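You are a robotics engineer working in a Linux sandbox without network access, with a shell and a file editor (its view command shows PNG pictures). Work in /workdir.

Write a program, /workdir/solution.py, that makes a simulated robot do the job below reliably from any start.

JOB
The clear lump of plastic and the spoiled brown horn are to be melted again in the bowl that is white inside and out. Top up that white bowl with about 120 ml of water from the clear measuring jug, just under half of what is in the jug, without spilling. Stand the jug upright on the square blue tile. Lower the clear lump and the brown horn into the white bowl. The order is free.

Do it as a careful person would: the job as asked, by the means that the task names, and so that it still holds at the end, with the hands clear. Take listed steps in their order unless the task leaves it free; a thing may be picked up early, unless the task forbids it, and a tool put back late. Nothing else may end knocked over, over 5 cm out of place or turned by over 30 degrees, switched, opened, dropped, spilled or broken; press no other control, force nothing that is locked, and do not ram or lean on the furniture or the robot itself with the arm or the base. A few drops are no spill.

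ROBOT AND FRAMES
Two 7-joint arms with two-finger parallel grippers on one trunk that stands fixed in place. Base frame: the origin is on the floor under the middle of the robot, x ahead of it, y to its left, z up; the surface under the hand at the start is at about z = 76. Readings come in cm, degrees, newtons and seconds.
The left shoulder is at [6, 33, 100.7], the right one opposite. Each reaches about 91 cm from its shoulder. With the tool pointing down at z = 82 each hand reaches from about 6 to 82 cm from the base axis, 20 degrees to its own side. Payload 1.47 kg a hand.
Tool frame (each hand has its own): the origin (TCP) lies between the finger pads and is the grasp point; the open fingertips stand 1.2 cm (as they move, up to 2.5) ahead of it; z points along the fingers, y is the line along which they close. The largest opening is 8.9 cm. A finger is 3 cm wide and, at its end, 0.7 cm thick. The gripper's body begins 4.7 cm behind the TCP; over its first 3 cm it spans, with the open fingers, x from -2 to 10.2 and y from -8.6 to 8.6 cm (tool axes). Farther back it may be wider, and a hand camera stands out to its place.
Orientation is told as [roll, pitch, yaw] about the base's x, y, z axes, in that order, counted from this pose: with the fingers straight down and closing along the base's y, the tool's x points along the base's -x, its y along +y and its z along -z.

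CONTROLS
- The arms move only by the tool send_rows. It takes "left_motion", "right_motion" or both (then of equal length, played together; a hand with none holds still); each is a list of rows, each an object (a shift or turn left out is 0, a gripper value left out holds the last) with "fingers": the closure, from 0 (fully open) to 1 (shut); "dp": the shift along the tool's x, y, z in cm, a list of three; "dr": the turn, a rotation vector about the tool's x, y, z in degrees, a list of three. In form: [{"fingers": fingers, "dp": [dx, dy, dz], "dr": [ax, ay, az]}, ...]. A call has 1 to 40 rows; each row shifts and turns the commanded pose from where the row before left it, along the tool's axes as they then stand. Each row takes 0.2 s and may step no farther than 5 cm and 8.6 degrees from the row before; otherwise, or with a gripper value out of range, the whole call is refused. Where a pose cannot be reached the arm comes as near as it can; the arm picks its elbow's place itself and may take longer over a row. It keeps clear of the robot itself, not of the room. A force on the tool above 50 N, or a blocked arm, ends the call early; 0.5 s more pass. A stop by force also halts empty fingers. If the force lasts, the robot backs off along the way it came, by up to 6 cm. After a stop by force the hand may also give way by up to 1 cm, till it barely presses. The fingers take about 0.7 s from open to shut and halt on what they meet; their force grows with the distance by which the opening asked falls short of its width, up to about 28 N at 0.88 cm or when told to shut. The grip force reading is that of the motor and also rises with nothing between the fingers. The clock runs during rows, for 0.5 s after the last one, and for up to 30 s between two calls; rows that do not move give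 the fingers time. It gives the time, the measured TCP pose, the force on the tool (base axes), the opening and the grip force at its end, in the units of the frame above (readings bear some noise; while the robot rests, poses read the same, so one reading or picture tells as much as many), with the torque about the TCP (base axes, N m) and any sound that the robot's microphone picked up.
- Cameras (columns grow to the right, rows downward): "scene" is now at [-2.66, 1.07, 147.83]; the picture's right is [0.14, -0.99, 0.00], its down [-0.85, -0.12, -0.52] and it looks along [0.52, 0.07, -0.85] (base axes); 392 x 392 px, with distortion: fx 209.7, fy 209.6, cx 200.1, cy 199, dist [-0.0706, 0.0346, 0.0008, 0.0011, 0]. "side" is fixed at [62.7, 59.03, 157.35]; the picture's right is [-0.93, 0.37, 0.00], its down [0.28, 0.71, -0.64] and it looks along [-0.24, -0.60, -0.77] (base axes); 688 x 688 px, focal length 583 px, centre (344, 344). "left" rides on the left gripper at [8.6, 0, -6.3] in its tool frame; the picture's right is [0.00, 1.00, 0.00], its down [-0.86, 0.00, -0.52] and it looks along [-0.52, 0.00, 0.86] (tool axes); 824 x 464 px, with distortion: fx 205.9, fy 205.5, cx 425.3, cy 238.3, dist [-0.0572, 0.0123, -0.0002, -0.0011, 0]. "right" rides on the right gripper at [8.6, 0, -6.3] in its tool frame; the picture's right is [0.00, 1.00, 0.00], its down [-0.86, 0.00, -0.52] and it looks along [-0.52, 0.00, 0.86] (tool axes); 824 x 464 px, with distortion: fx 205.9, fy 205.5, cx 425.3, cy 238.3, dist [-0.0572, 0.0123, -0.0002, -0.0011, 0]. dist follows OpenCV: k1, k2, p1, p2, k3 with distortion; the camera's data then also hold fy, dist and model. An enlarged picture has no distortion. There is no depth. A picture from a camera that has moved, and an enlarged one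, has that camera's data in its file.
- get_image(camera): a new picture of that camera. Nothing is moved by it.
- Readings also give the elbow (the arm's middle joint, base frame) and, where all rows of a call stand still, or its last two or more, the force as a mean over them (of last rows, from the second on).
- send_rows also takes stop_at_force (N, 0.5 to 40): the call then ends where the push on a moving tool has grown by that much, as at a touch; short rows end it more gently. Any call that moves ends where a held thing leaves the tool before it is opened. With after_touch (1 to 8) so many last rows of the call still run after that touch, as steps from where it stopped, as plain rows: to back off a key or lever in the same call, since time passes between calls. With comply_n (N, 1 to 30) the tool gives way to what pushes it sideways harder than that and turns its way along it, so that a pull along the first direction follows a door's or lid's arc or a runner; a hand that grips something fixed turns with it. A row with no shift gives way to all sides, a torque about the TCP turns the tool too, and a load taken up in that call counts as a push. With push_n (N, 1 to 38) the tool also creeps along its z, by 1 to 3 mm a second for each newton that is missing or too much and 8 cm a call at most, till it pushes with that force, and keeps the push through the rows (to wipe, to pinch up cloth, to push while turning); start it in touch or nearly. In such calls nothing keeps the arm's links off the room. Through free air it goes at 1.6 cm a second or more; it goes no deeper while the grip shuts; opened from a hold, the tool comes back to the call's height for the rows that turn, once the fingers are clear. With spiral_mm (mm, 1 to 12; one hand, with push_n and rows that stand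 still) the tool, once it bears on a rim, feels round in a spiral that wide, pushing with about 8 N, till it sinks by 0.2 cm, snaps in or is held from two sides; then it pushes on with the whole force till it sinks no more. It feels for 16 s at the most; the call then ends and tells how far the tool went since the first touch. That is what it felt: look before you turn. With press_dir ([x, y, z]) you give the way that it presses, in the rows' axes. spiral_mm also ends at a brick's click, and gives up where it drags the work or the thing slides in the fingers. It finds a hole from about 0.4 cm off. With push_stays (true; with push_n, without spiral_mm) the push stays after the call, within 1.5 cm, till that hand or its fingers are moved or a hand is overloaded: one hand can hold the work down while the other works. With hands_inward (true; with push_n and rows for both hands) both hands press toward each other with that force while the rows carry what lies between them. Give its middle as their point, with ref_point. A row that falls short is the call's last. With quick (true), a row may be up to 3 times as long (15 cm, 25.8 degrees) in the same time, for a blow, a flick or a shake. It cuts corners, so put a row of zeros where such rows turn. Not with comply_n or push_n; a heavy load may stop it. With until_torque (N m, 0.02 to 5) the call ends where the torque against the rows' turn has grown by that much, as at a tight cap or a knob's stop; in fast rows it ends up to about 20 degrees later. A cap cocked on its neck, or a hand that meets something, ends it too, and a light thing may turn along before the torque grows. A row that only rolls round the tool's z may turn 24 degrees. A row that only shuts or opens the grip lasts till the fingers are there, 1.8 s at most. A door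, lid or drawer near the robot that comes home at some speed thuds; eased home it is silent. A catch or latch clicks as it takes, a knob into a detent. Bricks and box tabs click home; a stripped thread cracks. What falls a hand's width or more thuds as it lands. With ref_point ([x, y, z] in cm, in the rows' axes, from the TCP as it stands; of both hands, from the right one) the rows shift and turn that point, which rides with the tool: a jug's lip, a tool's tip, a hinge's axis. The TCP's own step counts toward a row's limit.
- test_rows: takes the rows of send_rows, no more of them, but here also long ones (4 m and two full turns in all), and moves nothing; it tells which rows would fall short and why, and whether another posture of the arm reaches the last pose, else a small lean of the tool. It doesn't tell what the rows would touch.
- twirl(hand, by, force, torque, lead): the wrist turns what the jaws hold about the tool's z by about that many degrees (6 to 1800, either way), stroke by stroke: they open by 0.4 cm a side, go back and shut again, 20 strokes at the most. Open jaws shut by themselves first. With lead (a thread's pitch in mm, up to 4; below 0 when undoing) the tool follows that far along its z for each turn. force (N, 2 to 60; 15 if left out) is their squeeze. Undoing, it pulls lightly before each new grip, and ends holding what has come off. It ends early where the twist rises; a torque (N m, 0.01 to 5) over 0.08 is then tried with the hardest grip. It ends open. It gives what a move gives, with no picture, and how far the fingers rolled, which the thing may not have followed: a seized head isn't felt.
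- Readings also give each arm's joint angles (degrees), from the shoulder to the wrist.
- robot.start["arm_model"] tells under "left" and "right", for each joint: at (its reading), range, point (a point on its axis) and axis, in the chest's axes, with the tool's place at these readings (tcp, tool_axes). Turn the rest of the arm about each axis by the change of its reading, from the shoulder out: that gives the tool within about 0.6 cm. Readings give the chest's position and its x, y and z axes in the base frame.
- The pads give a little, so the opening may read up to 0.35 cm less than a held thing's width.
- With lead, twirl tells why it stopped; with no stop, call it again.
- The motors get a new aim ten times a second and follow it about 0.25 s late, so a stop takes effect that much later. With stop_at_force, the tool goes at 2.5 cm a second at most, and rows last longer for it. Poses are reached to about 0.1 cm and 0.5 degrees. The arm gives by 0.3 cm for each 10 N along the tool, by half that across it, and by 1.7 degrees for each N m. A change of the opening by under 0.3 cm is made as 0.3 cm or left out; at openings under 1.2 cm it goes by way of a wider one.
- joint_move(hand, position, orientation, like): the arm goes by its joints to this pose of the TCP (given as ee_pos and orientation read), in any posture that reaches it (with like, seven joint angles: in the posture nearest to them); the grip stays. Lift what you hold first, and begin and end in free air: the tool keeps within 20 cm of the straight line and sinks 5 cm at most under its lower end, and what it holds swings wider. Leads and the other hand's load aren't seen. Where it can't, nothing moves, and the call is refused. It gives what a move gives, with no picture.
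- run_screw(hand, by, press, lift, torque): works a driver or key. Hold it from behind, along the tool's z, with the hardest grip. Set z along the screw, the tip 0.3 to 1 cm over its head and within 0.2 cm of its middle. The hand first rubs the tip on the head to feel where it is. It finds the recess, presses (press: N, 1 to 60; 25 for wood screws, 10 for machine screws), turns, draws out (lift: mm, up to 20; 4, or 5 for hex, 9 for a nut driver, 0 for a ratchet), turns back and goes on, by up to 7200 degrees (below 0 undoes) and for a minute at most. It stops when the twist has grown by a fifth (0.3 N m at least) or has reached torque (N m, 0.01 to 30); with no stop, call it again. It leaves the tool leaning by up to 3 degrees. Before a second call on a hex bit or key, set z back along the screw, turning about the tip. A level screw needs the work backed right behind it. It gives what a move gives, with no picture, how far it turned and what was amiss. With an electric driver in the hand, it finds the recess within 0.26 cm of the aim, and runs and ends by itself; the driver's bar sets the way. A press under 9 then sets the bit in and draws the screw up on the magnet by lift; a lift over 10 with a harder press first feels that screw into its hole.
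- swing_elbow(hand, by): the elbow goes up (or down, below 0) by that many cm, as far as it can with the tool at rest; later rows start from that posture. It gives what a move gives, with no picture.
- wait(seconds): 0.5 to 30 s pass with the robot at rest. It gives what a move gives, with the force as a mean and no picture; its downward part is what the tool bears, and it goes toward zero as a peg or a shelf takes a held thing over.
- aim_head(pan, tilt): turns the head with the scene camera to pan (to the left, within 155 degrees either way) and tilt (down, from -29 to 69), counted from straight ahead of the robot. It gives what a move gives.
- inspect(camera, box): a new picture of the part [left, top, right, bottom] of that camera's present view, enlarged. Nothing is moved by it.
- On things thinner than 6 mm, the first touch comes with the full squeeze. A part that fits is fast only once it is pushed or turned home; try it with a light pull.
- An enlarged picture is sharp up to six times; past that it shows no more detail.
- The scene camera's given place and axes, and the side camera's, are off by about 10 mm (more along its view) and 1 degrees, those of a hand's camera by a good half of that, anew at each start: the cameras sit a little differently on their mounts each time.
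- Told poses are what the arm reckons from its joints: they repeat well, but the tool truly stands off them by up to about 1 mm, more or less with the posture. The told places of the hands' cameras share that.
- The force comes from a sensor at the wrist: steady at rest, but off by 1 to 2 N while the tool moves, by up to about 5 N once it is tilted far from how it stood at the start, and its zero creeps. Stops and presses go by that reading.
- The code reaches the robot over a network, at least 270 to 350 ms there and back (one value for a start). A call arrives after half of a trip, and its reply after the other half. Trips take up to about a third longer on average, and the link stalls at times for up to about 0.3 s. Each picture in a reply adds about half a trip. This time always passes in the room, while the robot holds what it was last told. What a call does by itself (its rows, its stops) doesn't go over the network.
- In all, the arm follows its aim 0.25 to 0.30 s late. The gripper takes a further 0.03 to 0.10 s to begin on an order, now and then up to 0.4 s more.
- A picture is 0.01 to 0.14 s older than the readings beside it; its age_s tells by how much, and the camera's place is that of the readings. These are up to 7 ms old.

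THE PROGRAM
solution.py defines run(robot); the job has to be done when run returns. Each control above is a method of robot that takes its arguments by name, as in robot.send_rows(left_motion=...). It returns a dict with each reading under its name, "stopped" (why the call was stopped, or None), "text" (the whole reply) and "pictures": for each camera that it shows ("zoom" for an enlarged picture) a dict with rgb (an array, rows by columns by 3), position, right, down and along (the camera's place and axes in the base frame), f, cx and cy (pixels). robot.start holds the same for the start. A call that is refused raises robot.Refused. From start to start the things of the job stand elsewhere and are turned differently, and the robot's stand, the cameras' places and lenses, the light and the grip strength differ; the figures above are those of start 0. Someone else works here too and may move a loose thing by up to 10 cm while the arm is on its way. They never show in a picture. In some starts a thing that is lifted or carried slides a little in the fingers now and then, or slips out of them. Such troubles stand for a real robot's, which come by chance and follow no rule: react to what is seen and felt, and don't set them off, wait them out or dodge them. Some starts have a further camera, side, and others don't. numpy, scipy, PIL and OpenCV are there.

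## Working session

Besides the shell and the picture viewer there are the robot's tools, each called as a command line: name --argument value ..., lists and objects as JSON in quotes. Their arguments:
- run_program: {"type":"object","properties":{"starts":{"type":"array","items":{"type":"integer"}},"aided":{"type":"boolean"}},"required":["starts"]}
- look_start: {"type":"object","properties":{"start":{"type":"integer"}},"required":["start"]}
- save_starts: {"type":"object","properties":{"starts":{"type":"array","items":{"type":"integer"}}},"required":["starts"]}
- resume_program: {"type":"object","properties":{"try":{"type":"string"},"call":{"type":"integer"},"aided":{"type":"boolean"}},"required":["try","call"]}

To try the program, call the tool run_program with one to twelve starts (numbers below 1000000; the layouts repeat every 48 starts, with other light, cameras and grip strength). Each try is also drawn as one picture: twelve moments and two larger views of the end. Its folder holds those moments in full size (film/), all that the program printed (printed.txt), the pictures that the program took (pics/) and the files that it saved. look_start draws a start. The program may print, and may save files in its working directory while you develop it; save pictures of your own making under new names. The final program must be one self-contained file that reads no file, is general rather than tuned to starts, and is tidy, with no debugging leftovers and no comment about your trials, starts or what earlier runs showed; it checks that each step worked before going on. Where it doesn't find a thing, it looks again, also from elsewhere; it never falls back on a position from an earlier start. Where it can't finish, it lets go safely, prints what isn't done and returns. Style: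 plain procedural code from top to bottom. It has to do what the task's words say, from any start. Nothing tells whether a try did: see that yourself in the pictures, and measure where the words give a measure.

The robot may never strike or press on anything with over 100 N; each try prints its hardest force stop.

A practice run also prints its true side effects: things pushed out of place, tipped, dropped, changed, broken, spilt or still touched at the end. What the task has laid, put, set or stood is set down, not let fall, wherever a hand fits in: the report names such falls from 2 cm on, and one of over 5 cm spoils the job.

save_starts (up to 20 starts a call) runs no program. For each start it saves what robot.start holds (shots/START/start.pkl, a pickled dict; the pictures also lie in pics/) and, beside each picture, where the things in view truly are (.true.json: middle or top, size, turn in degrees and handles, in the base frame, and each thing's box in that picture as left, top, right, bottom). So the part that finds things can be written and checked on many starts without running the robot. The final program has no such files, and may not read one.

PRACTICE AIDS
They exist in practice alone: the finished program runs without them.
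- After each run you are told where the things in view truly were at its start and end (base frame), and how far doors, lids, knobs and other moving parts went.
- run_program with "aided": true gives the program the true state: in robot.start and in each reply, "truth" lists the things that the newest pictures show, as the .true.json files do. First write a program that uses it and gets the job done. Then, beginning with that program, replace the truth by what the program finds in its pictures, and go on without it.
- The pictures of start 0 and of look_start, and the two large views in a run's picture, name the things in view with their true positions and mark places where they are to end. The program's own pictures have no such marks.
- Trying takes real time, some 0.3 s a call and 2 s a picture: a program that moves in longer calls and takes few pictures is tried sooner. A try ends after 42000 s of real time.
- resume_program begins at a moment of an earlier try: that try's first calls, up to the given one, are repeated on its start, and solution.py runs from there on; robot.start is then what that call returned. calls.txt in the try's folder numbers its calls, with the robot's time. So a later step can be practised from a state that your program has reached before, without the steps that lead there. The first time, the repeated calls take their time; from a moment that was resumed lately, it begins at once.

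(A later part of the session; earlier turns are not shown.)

View /tmp/a.png

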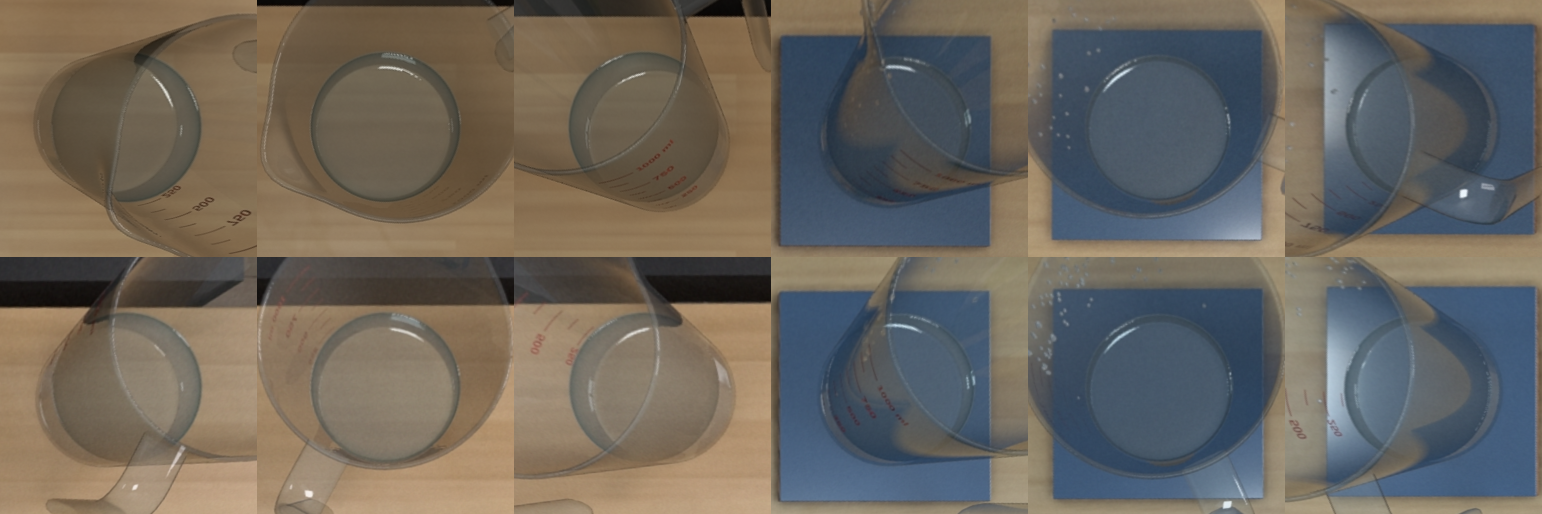

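```bash
cd /workdir && ls -la . dev runs && cat dev/p1_base.py
```

```text
.:
total 60
drwxr-xr-x  7 agent agent  4096 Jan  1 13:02 .
drwxr-xr-x 22 root  root   4096 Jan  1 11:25 ..
drwxr-xr-x  2 agent agent  4096 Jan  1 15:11 dev
drwxr-xr-x  2 agent agent  4096 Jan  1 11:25 pics
drwxr-xr-x 20 agent agent  4096 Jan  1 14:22 runs
drwxr-xr-x 38 agent agent  4096 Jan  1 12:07 shots
-rw-r--r--  1 agent agent 23891 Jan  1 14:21 solution.py
drwxr-xr-x  3 agent agent  4096 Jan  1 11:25 start0
-rw-r--r--  1 agent agent   675 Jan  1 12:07 tab.py

dev:
total 100
drwxr-xr-x 2 agent agent 4096 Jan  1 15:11 .
drwxr-xr-x 7 agent agent 4096 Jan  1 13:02 ..
-rw-r--r-- 1 agent agent 2085 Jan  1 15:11 data.py
-rw-r--r-- 1 agent agent  809 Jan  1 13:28 dbg.py
-rw-r--r-- 1 agent agent 1180 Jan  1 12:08 e1.py
-rw-r--r-- 1 agent agent 1407 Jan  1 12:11 e2.py
-rw-r--r-- 1 agent agent 2329 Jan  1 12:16 e3.py
-rw-r--r-- 1 agent agent 1702 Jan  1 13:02 e4.py
-rw-r--r-- 1 agent agent 2472 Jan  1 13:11 e5.py
-rw-r--r-- 1 agent agent 1847 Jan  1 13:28 e6.py
-rw-r--r-- 1 agent agent 7981 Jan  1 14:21 e7.py
-rw-r--r-- 1 agent agent 1656 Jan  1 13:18 kin.py
-rw-r--r-- 1 agent agent 2648 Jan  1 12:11 lib0.py
-rw-r--r-- 1 agent agent  682 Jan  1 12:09 mont.py
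-rw-r--r-- 1 agent agent 3039 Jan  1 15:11 mounts.json
-rw-r--r-- 1 agent agent 8273 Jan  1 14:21 p1_base.py
-rw-r--r-- 1 agent agent 6897 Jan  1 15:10 p2_cam.py
-rw-r--r-- 1 agent agent 3888 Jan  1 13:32 p4_jug.py
-rw-r--r-- 1 agent agent  534 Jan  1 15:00 t_cal.py
-rw-r--r-- 1 agent agent  295 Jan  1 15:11 t_j.py
-rw-r--r-- 1 agent agent 1013 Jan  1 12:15 util.py

runs:
total 80
drwxr-xr-x 20 agent agent 4096 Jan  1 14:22 .
drwxr-xr-x  7 agent agent 4096 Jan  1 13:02 ..
drwxr-xr-x  4 agent agent 4096 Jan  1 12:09 003_start2
drwxr-xr-x  4 agent agent 4096 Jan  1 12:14 004_start20
drwxr-xr-x  4 agent agent 4096 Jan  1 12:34 005_start3
drwxr-xr-x  4 agent agent 4096 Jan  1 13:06 006_start14
drwxr-xr-x  4 agent agent 4096 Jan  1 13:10 006_start3
drwxr-xr-x  4 agent agent 4096 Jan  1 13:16 007_start20
drwxr-xr-x  4 agent agent 4096 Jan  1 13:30 008_start1
drwxr-xr-x  4 agent agent 4096 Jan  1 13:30 008_start8
drwxr-xr-x  4 agent agent 4096 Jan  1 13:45 009_start0
drwxr-xr-x  4 agent agent 4096 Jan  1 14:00 009_start16
drwxr-xr-x  4 agent agent 4096 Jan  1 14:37 010_start10
drwxr-xr-x  4 agent agent 4096 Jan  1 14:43 010_start12
drwxr-xr-x  4 agent agent 4096 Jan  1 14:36 010_start15
drwxr-xr-x  4 agent agent 4096 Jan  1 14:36 010_start18
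drwxr-xr-x  4 agent agent 4096 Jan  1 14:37 010_start21
drwxr-xr-x  4 agent agent 4096 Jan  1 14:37 010_start27
drwxr-xr-x  4 agent agent 4096 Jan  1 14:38 010_start4
drwxr-xr-x  4 agent agent 4096 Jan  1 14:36 010_start9
"""Top up the white bowl from the jug, stand the jug on the tile, and lower the lump and the horn into the bowl.

Lengths are in cm, angles in degrees, volumes in ml; places are in the robot's base frame.
"""
import cv2
import numpy as np
from scipy import ndimage
from scipy.optimize import least_squares
from scipy.spatial.transform import Rotation

# The robot
SHOULDER = {'left': np.array([6.0, 33.0, 100.7]), 'right': np.array([6.0, -33.0, 100.7])}
PARKED = {'left': np.array([35.0, 50.0, 112.0]), 'right': np.array([30.0, -58.0, 112.0])}
WRIST_LENGTH = 24.7                      # from the wrist to the TCP
WRIST_REACH = 69.0                       # from the shoulder to the wrist, with a margin
FULL_OPENING = 8.9
FINGERTIP = 2.4                          # how far the fingertips may stand ahead of the TCP
LENS = np.array([8.6, 0.0, -6.3])        # the hand camera in the tool frame
DOWN = np.diag([-1.0, 1.0, -1.0])        # the tool's axes at orientation [0, 0, 0]
UP = np.array([0.0, 0.0, 1.0])

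# The things
TABLE = 76.0
MAT = TABLE + 0.3
BOWL_RADIUS, BOWL_RIM, BOWL_FLOOR = 7.55, MAT + 6.1, MAT + 0.8
TILE_SIDE, TILE_TOP = 15.0, TABLE + 0.7
HORN_RADIUS, HORN_HEIGHT = 1.75, 6.4
JUG_HEIGHT, JUG_FOOT, JUG_RIM = 14.5, 5.0, 5.85      # height and outer radii
JUG_LIP = np.array([-7.05, 0.0, JUG_HEIGHT])         # jug frame: origin under its axis, x toward the handle
JUG_HOLD = np.array([0.0, 5.65, 12.6])               # on the wall opposite the scale
JUG_FLARE = 3.4
POUR_ML = 120.0


class Trouble(Exception):
    """A step can't be done."""


# ---------------------------------------------------------------- geometry

def turn(axis, angle):
    return Rotation.from_euler(axis, angle, degrees=True).as_matrix()


def wrap(angle):
    return (angle + 180.0) % 360.0 - 180.0


def heading(vector):
    return np.degrees(np.arctan2(vector[1], vector[0]))


def toward(angle):
    return np.array([np.cos(np.radians(angle)), np.sin(np.radians(angle)), 0.0])


def at_height(place, z):
    return np.array([place[0], place[1], z])


def apart(a, b):
    return float(np.hypot(a[0] - b[0], a[1] - b[1]))


def angle_between(a, b):
    return np.degrees(Rotation.from_matrix(a.T @ b).magnitude())


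def tool_axes(camera_side, lean=0.0):
    """Fingers down with the camera toward a heading; a lean swings the fingertips that way too."""
    return turn('z', camera_side) @ turn('y', -lean) @ turn('z', 180.0) @ DOWN


def wrist(hand, pose):
    """The wrist's place, seen from the shoulder."""
    return pose[0] - WRIST_LENGTH * pose[1][:, 2] - SHOULDER[hand]


def stretch(hand, poses):
    return max(np.linalg.norm(wrist(hand, pose)) for pose in poses)


def outward(hand, place):
    return heading(place - SHOULDER[hand])


def swing_and_twist(axes):
    """Splits tool axes into a lean from the vertical (a rotation vector) and the camera's side."""
    hinge = np.cross(-UP, axes[:, 2])
    swing = hinge / max(np.linalg.norm(hinge), 1e-9) * np.arccos(np.clip(-axes[2, 2], -1.0, 1.0))
    return swing, heading(Rotation.from_rotvec(-swing).apply(axes[:, 0]))


def winding(hand, pose):
    """About how far the last joint is wound from its middle, where the camera points away from the shoulder."""
    return wrap(swing_and_twist(pose[1])[1] - heading(wrist(hand, pose)))


def turn_needed(hand, start, wound, goal):
    """The turn about the vertical from start to goal that doesn't wind the last joint past its stop."""
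    rough = winding(hand, goal) - wound + wrap(heading(wrist(hand, goal)) - heading(wrist(hand, start)))
    return rough + wrap(swing_and_twist(goal[1])[1] - swing_and_twist(start[1])[1] - rough)


# ---------------------------------------------------------------- motion

def pose_of(rig, hand):
    reading = rig['reading']
    axes = Rotation.from_euler('xyz', reading[hand + '_orientation'], degrees=True).as_matrix() @ DOWN
    return np.array(reading[hand + '_ee_pos'], float), axes


def wound_now(rig, hand):
    """The present winding, counted on past half a turn where the last joint's reading says so."""
    joint = rig['reading'][hand + '_joint angles'][6] * (1.0 if hand == 'left' else -1.0)
    return joint + wrap(winding(hand, pose_of(rig, hand)) - joint)


def rows_through(start, poses, step, swing):
    place, axes = start
    rows = []
    for goal, goal_axes in poses:
        spin = Rotation.from_matrix(axes.T @ goal_axes).as_rotvec(degrees=True)
        count = int(np.ceil(max(np.linalg.norm(goal - place) / step, np.linalg.norm(spin) / swing, 1e-6)))
        for _ in range(count):
            rows.append({'dp': (axes.T @ (goal - place) / count).tolist(), 'dr': (spin / count).tolist()})
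            axes = axes @ Rotation.from_rotvec(spin / count, degrees=True).as_matrix()
        place = goal
    return rows


def reachable(rig, hand, poses):
    rows = rows_through(pose_of(rig, hand), poses, 400.0, 170.0)
    try:
        text = rig['robot'].test_rows(**{hand + '_motion': rows})['text']
    except rig['robot'].Refused as refusal:
        note('test refused', refusal)
        return False
    if 'would fall short' in text: note('test', text[:230])
    return 'would fall short' not in text


def move(rig, hand, poses, step=4.0, swing=8.0, **options):
    """Moves the TCP through the poses; tells whether it got to the last one without a stop."""
    rows = rows_through(pose_of(rig, hand), poses, step, swing)
    for first in range(0, len(rows), 40):
        rig['reading'] = rig['robot'].send_rows(**{hand + '_motion': rows[first:first + 40]}, **options)
        if rig['reading']['stopped']:
            if 'as was asked' not in rig['reading']['stopped']: note('stopped', hand, rig['reading']['stopped'][:90], rig['reading'][hand + '_ee_pos'], rig['reading'][hand + '_force'])
            return False
    place, axes = pose_of(rig, hand)
    if not (np.linalg.norm(place - poses[-1][0]) < 0.7 and angle_between(axes, poses[-1][1]) < 3.0):
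        note('SHORT', hand, place - poses[-1][0], angle_between(axes, poses[-1][1]), rig['reading'][hand + '_joint angles'])
    return np.linalg.norm(place - poses[-1][0]) < 0.7 and angle_between(axes, poses[-1][1]) < 3.0


def route(rig, hand, goal, other_way=False):
    """Poses on a straight line to the goal that turn the hand the way its last joint allows."""
    start = pose_of(rig, hand)
    total = turn_needed(hand, start, wound_now(rig, hand), goal)
    if other_way:
        total -= np.copysign(360.0, winding(hand, goal))
    swing, side = swing_and_twist(start[1])
    goal_swing = swing_and_twist(goal[1])[0]
    return [(start[0] + part * (goal[0] - start[0]),
             Rotation.from_rotvec(swing + part * (goal_swing - swing)).as_matrix() @ tool_axes(side + part * total))
            for part in np.linspace(0.0, 1.0, int(abs(total) / 60.0) + 2)[1:]]


def rise(rig, hand, z, step=4.0):
    place, axes = pose_of(rig, hand)
    return place[2] > z - 0.3 or move(rig, hand, [(at_height(place, z), axes)], step)


def travel(rig, hand, goal, step=4.0, swing=8.0):
    return move(rig, hand, route(rig, hand, goal), step, swing)


def park(rig, hand):
    if np.linalg.norm(pose_of(rig, hand)[0] - PARKED[hand]) > 1.0:
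        rise(rig, hand, 98.0)
        side = outward(hand, PARKED[hand]) + np.clip(wound_now(rig, hand), -120.0, 120.0)
        travel(rig, hand, (PARKED[hand], tool_axes(side)))


def set_opening(rig, hand, opening):
    """Drives the fingers to an opening; gives the opening that they reached."""
    closure = float(np.clip(1.0 - opening / FULL_OPENING, 0.0, 1.0))
    rig['reading'] = rig['robot'].send_rows(**{hand + '_motion': [{'fingers': closure}]})
    return opening_of(rig, hand)


def opening_of(rig, hand):
    return rig['reading'][hand + '_gripper_width']


def lower_to_touch(rig, hand, z, force=3.5):
    """Goes straight down to z, or till the hand or what it holds touches; gives the TCP's height."""
    place, axes = pose_of(rig, hand)
    move(rig, hand, [(at_height(place, z), axes)], step=0.4, stop_at_force=force)
    return pose_of(rig, hand)[0][2]


def load_on(rig, hand, seconds=1.0):
    """The downward force on the resting tool, with the sensor's offset in it."""
    rig['reading'] = rig['robot'].wait(seconds=seconds)
    return -rig['reading'][hand + '_mean force'][2]
```

```bash
cd /workdir && cat dev/p2_cam.py dev/p4_jug.py dev/dbg.py
```

```text
# ---------------------------------------------------------------- cameras

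def project(picture, points):
    """Pixel coordinates of points; those behind the camera land far outside the picture."""
    offset = np.asarray(points, float) - picture['position']
    depth = np.maximum(offset @ picture['along'], 1e-3)
    x, y = offset @ picture['right'] / depth, offset @ picture['down'] / depth
    if 'dist' in picture:
        k1, k2 = picture['dist'][:2]
        r2 = np.minimum(x * x + y * y, 6.0)
        x, y = x * (1 + k1 * r2 + k2 * r2 * r2), y * (1 + k1 * r2 + k2 * r2 * r2)
    return np.stack([picture['cx'] + picture['f'] * x, picture['cy'] + picture['f'] * y], -1)


def back_project(picture, pixels, z):
    """Where the rays through pixels of an enlarged picture meet the level z."""
    pixels = np.asarray(pixels, float)
    rays = (picture['along'] + (pixels[..., :1] - picture['cx']) / picture['f'] * picture['right']
            + (pixels[..., 1:] - picture['cy']) / picture['f'] * picture['down'])
    return picture['position'] + rays * ((z - picture['position'][2]) / rays[..., 2])[..., None]


def corrected(picture, error):
    """The picture with its camera moved by a mount error: a shift and a turn in the camera's own axes."""
    axes = np.column_stack([picture['right'], picture['down'], picture['along']])
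    right, down, along = (axes @ Rotation.from_rotvec(error[3:], degrees=True).as_matrix()).T
    return dict(picture, position=picture['position'] + axes @ error[:3], right=right, down=down, along=along)


def hand_camera(rig, hand):
    """Where the hand's camera is now, with the lens data from the start."""
    place, axes = pose_of(rig, hand)
    mount = turn('y', -31.2)
    return dict(rig['robot'].start['pictures'][hand], position=place + axes @ LENS,
                right=axes[:, 1], down=-axes @ mount[:, 0], along=axes @ mount[:, 2])


def look(rig, hand, middle, radius, tag=''):
    """An enlarged picture of the level disc round a point, with the camera's mount error taken out."""
    camera = hand_camera(rig, hand)
    radius = np.broadcast_to(radius, 2)
    outline = project(camera, [middle + toward(angle) * [*radius, 0.0] for angle in range(0, 360, 20)])
    size = np.array(camera['rgb'].shape[1::-1])
    low = np.clip(outline.min(0), 0, size - 40)
    high = np.clip(outline.max(0), low + 40, size)
    reply = rig['robot'].inspect(camera=hand, box=[int(v) for v in (*low, *high)])
    record(rig, hand, tag, reply)
    return corrected(reply['pictures']['zoom'], rig['mount'][hand])


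def put_camera(rig, hand, place, side=None):
    """Brings the hand's camera to a place, or as near as the arm reaches, with the fingers down."""
    axes = tool_axes(outward(hand, place) if side is None else side)
    goal = place - axes @ LENS
    while stretch(hand, [(goal, axes)]) > WRIST_REACH:
        goal = goal - toward(outward(hand, goal))
    travel(rig, hand, (goal, axes))


def plan_view(picture, middle, half, z, scale):
    """The picture redrawn as a map of the level z, scale pixels to the cm, with x along the rows."""
    half = np.broadcast_to(half, 2)
    xs, ys = (middle[i] + np.arange(-round(half[i] * scale), round(half[i] * scale) + 1) / scale for i in (0, 1))
    points = np.stack([*np.meshgrid(xs, ys, indexing='ij'), np.full((len(xs), len(ys)), z)], -1)
    pixels = (project(picture, points) - 0.5).astype(np.float32)
    shrink = picture['f'] / np.linalg.norm(at_height(middle, z) - picture['position']) / scale
    smooth = cv2.GaussianBlur(picture['rgb'], (0, 0), max(0.4 * shrink, 0.5))
    rgb = cv2.remap(smooth, pixels[..., 0], pixels[..., 1], cv2.INTER_LINEAR, borderMode=cv2.BORDER_REPLICATE)
    seen = ((pixels > 1) & (pixels < np.array(smooth.shape[1::-1]) - 2)).all(-1)
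    return {'rgb': rgb, 'seen': seen, 'points': points, 'scale': scale}


def place_in(view, row, column):
    return view['points'][0, 0] + np.array([row, column, 0.0]) / view['scale']


def matched_spots(first, second):
    """Pairs of places on the table's level at which two pictures show the same detail."""
    views = [plan_view(picture, (52.0, 0.0), (38.0, 58.0), TABLE, 8) for picture in (first, second)]
    greys = [cv2.cvtColor(view['rgb'], cv2.COLOR_RGB2GRAY).astype(np.float32) for view in views]
    greys = [cv2.GaussianBlur(grey, (0, 0), 1.0) / (cv2.GaussianBlur(grey, (0, 0), 14.0) + 10.0) for grey in greys]
    patch, leeway = 22, 32
    both = ndimage.minimum_filter(views[0]['seen'] & views[1]['seen'], 2 * patch + 1, mode='constant')
    pairs = []
    for row in range(patch + leeway, both.shape[0] - patch - leeway, 20):
        for column in range(patch + leeway, both.shape[1] - patch - leeway, 20):
            if not both[row, column]:
                continue
            near, far = (np.s_[row - r:row + r + 1, column - r:column + r + 1] for r in (patch, patch + leeway))
            fit = cv2.matchTemplate(greys[1][far], greys[0][near], cv2.TM_CCOEFF_NORMED)
            i, j = np.unravel_index(fit.argmax(), fit.shape)
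            rivals = fit.copy()
            rivals[max(i - 4, 0):i + 5, max(j - 4, 0):j + 5] = 0.0
            if fit[i, j] < 0.75 or rivals.max() > fit[i, j] - 0.03 or not 0 < min(i, j) <= max(i, j) < 2 * leeway:
                continue
            di, dj = (0.5 * (a - c) / (a - 2 * b + c) for a, b, c in (fit[i - 1:i + 2, j], fit[i, j - 1:j + 2]))
            red, green, _ = np.median(views[0]['rgb'][near], (0, 1))
            pairs.append((place_in(views[0], row, column), place_in(views[1], row + i + di - leeway, column + j + dj - leeway),
                          MAT if green > 1.3 * red else TABLE))
    return pairs


def mount_errors(shots):
    """How the hands' cameras sit off their mounts, from (hand, picture) pairs that must agree on the table."""
    links = []
    for index, (hand, picture) in enumerate(shots):
        for other_hand, other in shots[:index]:
            pairs = matched_spots(picture, other) if apart(picture['position'], other['position']) > 1.0 else []
            if pairs:
                here, there, level = (np.array(part) for part in zip(*pairs))
                links.append(((hand, picture, project(picture, here)), (other_hand, other, project(other, there)), level))

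    def misfit(errors):
        mounts = dict(zip(('left', 'right'), errors.reshape(2, 6)))
        gaps = [np.subtract(*(back_project(corrected(picture, mounts[hand]), pixels, level)[:, :2]
                              for hand, picture, pixels in (one, two))).ravel() for one, two, level in links]
        return np.concatenate(gaps + [0.08 * errors])

    errors = np.zeros(12)
    for tolerance in (0.5, 0.15, 0.06):
        errors = least_squares(misfit, errors, loss='cauchy', f_scale=tolerance).x
    note('mount', errors, len(misfit(errors)) // 2, np.median(np.abs(misfit(errors))))
    return dict(zip(('left', 'right'), errors.reshape(2, 6)))


# ---------------------------------------------------------------- the jug

CARRY = BOWL_RIM + 2.2                   # height of the underside of whatever is carried
JUG_OPENING = 4.2


def jug_axes(handle, tilt=0.0):
    return turn('z', handle) @ turn('y', -tilt)


def jug_grip(lean):
    """The tool's pose in the jug's frame: astride the wall, leaning toward the handle."""
    return JUG_HOLD + 0.012 * lean * UP, turn('x', -JUG_FLARE) @ tool_axes(0.0, -lean)


def holding(grip, foot, handle, tilt=0.0):
    axes = jug_axes(handle, tilt)
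    return foot + axes @ grip[0], axes @ grip[1]


def pouring(grip, bowl, handle, tilt):
    """The tool's pose with the jug's lip low over the bowl and its wall clear of the rim."""
    axes = jug_axes(handle, tilt)
    hang = (axes @ (JUG_LIP - [-JUG_FOOT, 0.0, 0.0]))[2]
    lowest = np.interp(tilt, [40.0, 55.0], [CARRY, BOWL_RIM - 0.6])
    lip = at_height(bowl + 2.0 * toward(handle), max(BOWL_RIM + 3.6, lowest + hang))
    return holding(grip, lip - axes @ JUG_LIP, handle, tilt)


def drawn_in(pose, reach=WRIST_REACH - 1.0):
    """The pose, moved toward the left shoulder as far as the arm needs."""
    place, axes = pose
    while stretch('left', [(place, axes)]) > reach:
        place = place - 0.5 * toward(heading(wrist('left', (place, axes))))
    return place, axes


def tipping(grip, bowl, handle):
    """Poses from upright beside the bowl to a tilt at which nothing runs out yet."""
    return [drawn_in(pouring(grip, bowl, handle, tilt)) for tilt in (0.0, 15.0, 30.0, 42.0)] + \
           [pouring(grip, bowl, handle, SAFE_TILT)]


def carrying(grip, start, wound, goal):
    """Poses on a straight line for the upright jug, from one pose of the tool to another."""
    feet, handles = [], []
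    for place, axes in (start, goal):
        jug = axes @ grip[1].T
        feet.append(place - jug @ grip[0])
        handles.append(heading(jug[:, 0]))
    total = turn_needed('left', start, wound, goal)
    total += wrap(handles[1] - handles[0] - total)
    return [holding(grip, feet[0] + part * (feet[1] - feet[0]), handles[0] + part * total)
            for part in np.linspace(0.0, 1.0, int(abs(total) / 30.0) + 2)[1:]]


def pour_headings(world, grip):
    """Headings of the handle from which the jug can be poured, the best first."""
    bowl, options = world['bowl'], []
    for offset in range(-140, 141, 10):
        handle = outward('left', bowl) + offset
        reach = stretch('left', [pouring(grip, bowl, handle, tilt) for tilt in (SAFE_TILT, 60.0, 72.0)])
        body = [bowl + distance * toward(handle) for distance in (10.0, 16.0)]
        room = min([apart(spot, place) - radius - JUG_RIM for spot in body for place, radius in low_things(world)]
                   + [9.0])
        if reach < WRIST_REACH + 0.7 and room > 1.5:
            options.append((max(reach, 62.0) + 0.02 * abs(offset - 120) - 0.2 * min(room, 5.0), handle))
    return [handle for _, handle in sorted(options)]


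def stand_headings(world, grip, spot, present):
    """Headings of the handle with which the jug can be stood on a spot, the best first."""
    options = []
    for offset in range(-140, 141, 10):
        handle = outward('left', spot) + offset
        reach = stretch('left', [holding(grip, at_height(spot, CARRY), handle)])
        room = min([apart(spot + 9.5 * toward(handle), place) - radius for place, radius in low_things(world)] + [9.0])
        if reach < WRIST_REACH + 0.7 and room > 3.0:
            options.append((max(reach, 62.0) + 0.01 * abs(wrap(handle - present)), handle))
    return [handle for _, handle in sorted(options)]


def low_things(world):
    """Places and radii of what stands on the table as high as the bowl."""
    return [(place, BOWL_RADIUS) for place in world['other bowls']] + \
           ([(world['horn'], 2.6)] if world.get('horn') is not None else [])


SAFE_TILT = 50.0
import json as _json
_LOG = []
_TRUTH = {}
def note(*a):
    out = []
    for x in a:
        if isinstance(x, (float, np.floating)): out.append('%.2f' % x)
        elif isinstance(x, np.ndarray): out.append(str(np.round(x, 2).tolist()))
        else: out.append(str(x))
    print(' '.join(out))
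def record(rig, hand, tag, reply):
    tr = {t['name']: {k: v for k, v in t.items() if k != 'box'} for t in reply.get('truth', []) if 'centre' in t and t['name'] in ('measuring jug', 'white bowl', 'green bowl', 'ceramic tile', 'painted horn', 'plastic lump')}
    _TRUTH.update(tr)
    p, R = pose_of(rig, hand)
    _LOG.append(dict(hand=hand, tag=tag, truth=tr, p=p.tolist(), R=R.tolist(), mount=np.asarray(rig['mount'][hand]).tolist(), width=opening_of(rig, hand)))
    _json.dump(_LOG, open('log.json', 'w'))
```

```bash
cd /workdir && cat dev/e7.py dev/data.py
```

```text
def T(name):
    t = _TRUTH[name]; c = np.array(t['centre'], float)
    if name == 'measuring jug':
        return at_height(c - 1.55 * toward(t['yaw']), c[2] - 7.25), t['yaw']
    return c

def snap(rig, hand, tag):
    r = rig['robot'].get_image(camera=hand); record(rig, hand, 'N:' + tag, r)
    t = _LOG[-1]['truth']; p, R = pose_of(rig, hand)
    for n in ('measuring jug', 'painted horn', 'plastic lump'):
        if n in t and np.linalg.norm(t[n]['centre'] - p) < 12 and tag[0] == n.split()[1][0]:
            if tag not in ('j gripped', 'j beside', 'j upright'): note(tag, ':', R.T @ (t[n]['centre'] - p), t[n].get('tilt'), opening_of(rig, hand))

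def jug_views(rig, hand):
    J, yaw = T('measuring jug'); out = outward(hand, J)
    for k in (-1, 0, 1):
        put_camera(rig, hand, at_height(J + 17 * k * toward(out + 90) + 6 * toward(out), 114.0), out)
        look(rig, hand, at_height(J, 86.0), 12.5, 'jug')

def pick(rig, hand, name, tag):
  for attempt in range(3):
    for i in range(3):
        P = T(name)
        put_camera(rig, hand, at_height(P, 104.0))
        look(rig, hand, at_height(P, TABLE), 13, tag)
        if apart(P, T(name)) < 0.5: break
        note('MOVED', name, P, T(name))
    side = outward(hand, P) if tag == 'horn' else 0.0
    set_opening(rig, hand, 6.0)
    travel(rig, hand, (at_height(P, 88.0), tool_axes(side)))
    look(rig, hand, at_height(P, TABLE), 8, tag + '2')
    snap(rig, hand, 'x')
    if apart(P, T(name)) > 0.5: note('MOVED late', name, P, T(name)); continue
    move(rig, hand, [(at_height(P, 82.0), tool_axes(side))], 2.0)
    lower_to_touch(rig, hand, 79.5 if tag == 'horn' else 78.6)
    w = set_opening(rig, hand, 0.0)
    rise(rig, hand, CARRY + 4.0, 2.0)
    snap(rig, hand, tag + ' up')
    if opening_of(rig, hand) > 0.2: return
    note('EMPTY', name, P, T(name))

def run(robot):
    rig = {'robot': robot, 'reading': robot.start, 'mount': {'left': np.zeros(6), 'right': np.zeros(6)}}
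    _TRUTH.update({t['name']: t for t in robot.start['truth'] if 'centre' in t})
    put_camera(rig, 'right', np.array([30.0, -25.0, 120.0]), 160.0)
    look(rig, 'right', np.array([40.0, -22.0, TABLE]), (24, 34), 'survey')
    put_camera(rig, 'right', np.array([55.0, -25.0, 118.0]), 20.0)
    look(rig, 'right', np.array([42.0, -18.0, TABLE]), (24, 30), 'survey')
    park(rig, 'right')
    put_camera(rig, 'left', np.array([28.0, 17.0, 120.0]), 190.0)
    look(rig, 'left', np.array([38.0, 25.0, TABLE]), (22, 36), 'survey')
    look(rig, 'left', np.array([68.0, 10.0, TABLE]), (24, 34), 'survey')
    put_camera(rig, 'left', np.array([62.0, 15.0, 118.0]), 0.0)
    look(rig, 'left', np.array([48.0, 12.0, TABLE]), (28, 42), 'survey')
    H, L, tile = T('painted horn'), T('plastic lump'), T('ceramic tile')
    if apart(H, tile) < 17 or stretch('left', [(at_height(H, 92.0), DOWN)]) > 68:
        park(rig, 'left')
        pick(rig, 'right', 'painted horn', 'horn')
        S = L + [-9.0, -8.0, 0]
        travel(rig, 'right', (at_height(S, CARRY + 4), tool_axes(outward('right', S))))
        move(rig, 'right', [(at_height(S, 81.5), pose_of(rig, 'right')[1])], 2.0)
        note('staged at', lower_to_touch(rig, 'right', 78.5))
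        set_opening(rig, 'right', 6.0); rise(rig, 'right', 92.0)
        look(rig, 'right', at_height(S, TABLE), 10, 'horn3')
        park(rig, 'right')
    jug_views(rig, 'left')
    J, yaw = T('measuring jug')
    world = {'bowl': T('white bowl'), 'other bowls': [T('green bowl')], 'horn': T('painted horn')}
    set_opening(rig, 'left', JUG_OPENING)
    for lean in (0.0, 15.0, 25.0, 35.0):
        grip = jug_grip(lean)
        if not (pour_headings(world, grip) and stand_headings(world, grip, tile, 0.0)): continue
        over = holding(grip, at_height(J, CARRY), yaw)
        ways = [route(rig, 'left', over)] + ([route(rig, 'left', over, True)] if abs(winding('left', over)) > 150 else [])
        ways = [w for w in ways if reachable(rig, 'left', w + [holding(grip, J, yaw)])]
        if ways: break
    note('lean', lean, 'winding', winding('left', over))
    move(rig, 'left', ways[0])
    snap(rig, 'left', 'over jug')
    if apart(J, T('measuring jug')[0]) > 0.5:
        note('MOVED jug', J, T('measuring jug')); J, yaw = T('measuring jug'); travel(rig, 'left', holding(grip, at_height(J, CARRY), yaw))
    move(rig, 'left', [holding(grip, J + 4.8 * UP, yaw)], 2.0)
    move(rig, 'left', [holding(grip, J, yaw)], 0.5, stop_at_force=5.0)
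    set_opening(rig, 'left', 0.0)
    snap(rig, 'left', 'j gripped')
    move(rig, 'left', [holding(grip, at_height(J, CARRY), yaw)], 1.2)
    snap(rig, 'left', 'j lifted')
    for i in range(3):
        B = world['bowl']
        for handle in pour_headings(world, grip)[:5]:
            tip = tipping(grip, B, handle)
            way = carrying(grip, pose_of(rig, 'left'), wound_now(rig, 'left'), tip[0])
            if reachable(rig, 'left', way + tip[1:] + [pouring(grip, B, handle, 60.0), pouring(grip, B, handle, 72.0)]): break
        note('pour offset', wrap(handle - outward('left', B)))
        move(rig, 'left', way, 2.5, 6.0)
        snap(rig, 'left', 'j beside')
        world['bowl'] = T('white bowl')
        if apart(B, world['bowl']) < 0.5: break
        note('MOVED bowl', B, world['bowl'])
    move(rig, 'left', tip[1:], 1.5, 3.0)
    w0 = load_on(rig, 'left')
    snap(rig, 'left', 'j tipped')
    final = 66.0 + (int(abs(J[0]) * 10 + 0.5) % 4) * 2.0
    move(rig, 'left', [pouring(grip, B, handle, 56.0)], 1.0, 1.0)
    move(rig, 'left', [pouring(grip, B, handle, t) for t in (60.0, final)], 1.0, 0.4)
    w1 = load_on(rig, 'left', 1.0); w2 = load_on(rig, 'left', 2.0); w3 = load_on(rig, 'left', 1.0)
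    tilt = np.degrees(np.arccos((pose_of(rig, 'left')[1] @ grip[1].T)[2, 2]))
    snap(rig, 'left', 'j poured')
    move(rig, 'left', [pouring(grip, B, handle, 58.0), tip[-1]], 1.0, 2.0)
    w4 = load_on(rig, 'left')
    note('POUR', final, tilt, 'loads', w0, w1, w2, w3, w4)
    move(rig, 'left', tip[-2::-1], 1.5, 4.0)
    snap(rig, 'left', 'j upright')
    for i in range(3):
        tile = T('ceramic tile')
        for h2 in stand_headings(world, grip, tile, handle)[:6]:
            way = carrying(grip, pose_of(rig, 'left'), wound_now(rig, 'left'), holding(grip, at_height(tile, CARRY), h2))
            if reachable(rig, 'left', way + [holding(grip, at_height(tile, TILE_TOP), h2)]): break
        move(rig, 'left', way, 2.5, 6.0)
        snap(rig, 'left', 'j over tile')
        if apart(tile, T('ceramic tile')) < 0.5: break
        note('MOVED tile', tile, T('ceramic tile'))
    goal = holding(grip, at_height(tile, TILE_TOP), h2)
    move(rig, 'left', [(goal[0] + 2.0 * UP, goal[1])], 1.5)
    note('jug down', lower_to_touch(rig, 'left', goal[0][2] - 1.0, 5.0) - goal[0][2])
    set_opening(rig, 'left', JUG_OPENING)
    rise(rig, 'left', goal[0][2] + 7.0, 2.0)
    travel(rig, 'left', (np.array([40.0, 20.0, 104.0]), tool_axes(-20.0)))
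    set_opening(rig, 'right', 8.9)
    jug_views(rig, 'right')
    park(rig, 'right')
    for name, tag, shift in (('plastic lump', 'lump', 1.8), ('painted horn', 'horn', -1.3)):
        pick(rig, 'left', name, tag)
        B = T('white bowl'); out = outward('left', B)
        for lean in range(0, 45, 5):
            axes = tool_axes(out, lean)
            aim = B + shift * toward(out + 90) - FINGERTIP * axes[:, 2]
            if stretch('left', [(at_height(aim, CARRY + 4), axes)]) < WRIST_REACH: break
        travel(rig, 'left', (at_height(aim, CARRY + 4), axes), 3.0)
        snap(rig, 'left', tag + ' over bowl')
        move(rig, 'left', [(at_height(aim, 84.0), axes)], 1.5)
        z = lower_to_touch(rig, 'left', 79.0)
        note(tag, 'lean', lean, 'touch', z)
        set_opening(rig, 'left', 3.0 if tag == 'lump' else 4.8)
        rise(rig, 'left', CARRY + 4, 1.5)
        put_camera(rig, 'left', at_height(B, 106.0))
        look(rig, 'left', at_height(B, BOWL_RIM), 10, 'in bowl')
    note('end', rig['reading']['t'], _TRUTH['painted horn']['tilt'])
import sys,json,glob,os,pickle
import numpy as np, cv2
from PIL import Image
def loadpic(f):
    f=f.replace('.png','').replace('.json','')
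    p=json.load(open(f+'.json'))
    p={k:(np.array(v,float) if isinstance(v,list) else v) for k,v in p.items()}
    p['rgb']=np.array(Image.open(f+'.png').convert('RGB')); p['file']=f; return p
def entries(run):
    log=json.load(open(run+'/log.json'))
    Z=sorted(glob.glob(run+'/pics/*zoom.png'),key=lambda f:int(os.path.basename(f).split('_')[0]))
    N=sorted([f for f in glob.glob(run+'/pics/*.png') if 'zoom' not in f and '/000_' not in f],key=lambda f:int(os.path.basename(f).split('_')[0]))
    for e in log:
        e['file']=(N if e['tag'].startswith('N:') else Z).pop(0); e['run']=run
    return log
def runs(*pre):
    return [r for p in pre for r in sorted(glob.glob(f'/workdir/runs/{p}*'))]
def save(im,f='/tmp/a.png'): Image.fromarray(np.clip(im,0,255).astype(np.uint8)).save(f)
def sheet(ims,cols,f='/tmp/a.png',w=None):
    ims=[np.dstack([i]*3) if i.ndim==2 else i for i in ims]
    if w: ims=[cv2.resize(np.clip(i,0,255).astype(np.uint8),(w,int(i.shape[0]*w/i.shape[1])),interpolation=cv2.INTER_AREA) for i in ims]
    H=max(i.shape[0] for i in ims); W=max(i.shape[1] for i in ims)
    M=np.zeros((H*((len(ims)+cols-1)//cols),W*cols,3))
    for k,i in enumerate(ims): M[k//cols*H:k//cols*H+i.shape[0],k%cols*W:k%cols*W+i.shape[1]]=i
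    save(M,f)
def source(*parts):
    g={}
    exec(compile(''.join(open(f'/workdir/dev/{p}.py').read() for p in parts),'src','exec'),g); return g
def setup(*parts):
    g=source('p1_base','dbg','p2_cam',*parts)
    M=json.load(open('/workdir/dev/mounts.json')) 
    def pic(e):
        m=M[e['run']][e['hand']] if e['run'] in M else e['mount']
        return g['corrected'](loadpic(e['file']),np.array(m))
    def T(e,name):
        t=e['truth'].get(name)
        if t is None: return None
        c=np.array(t['centre'],float)
        if name=='measuring jug': return g['at_height'](c-1.55*g['toward'](t['yaw']),c[2]-7.25),t['yaw']
        return c
    g['pic']=pic; g['T']=T
    return g
```

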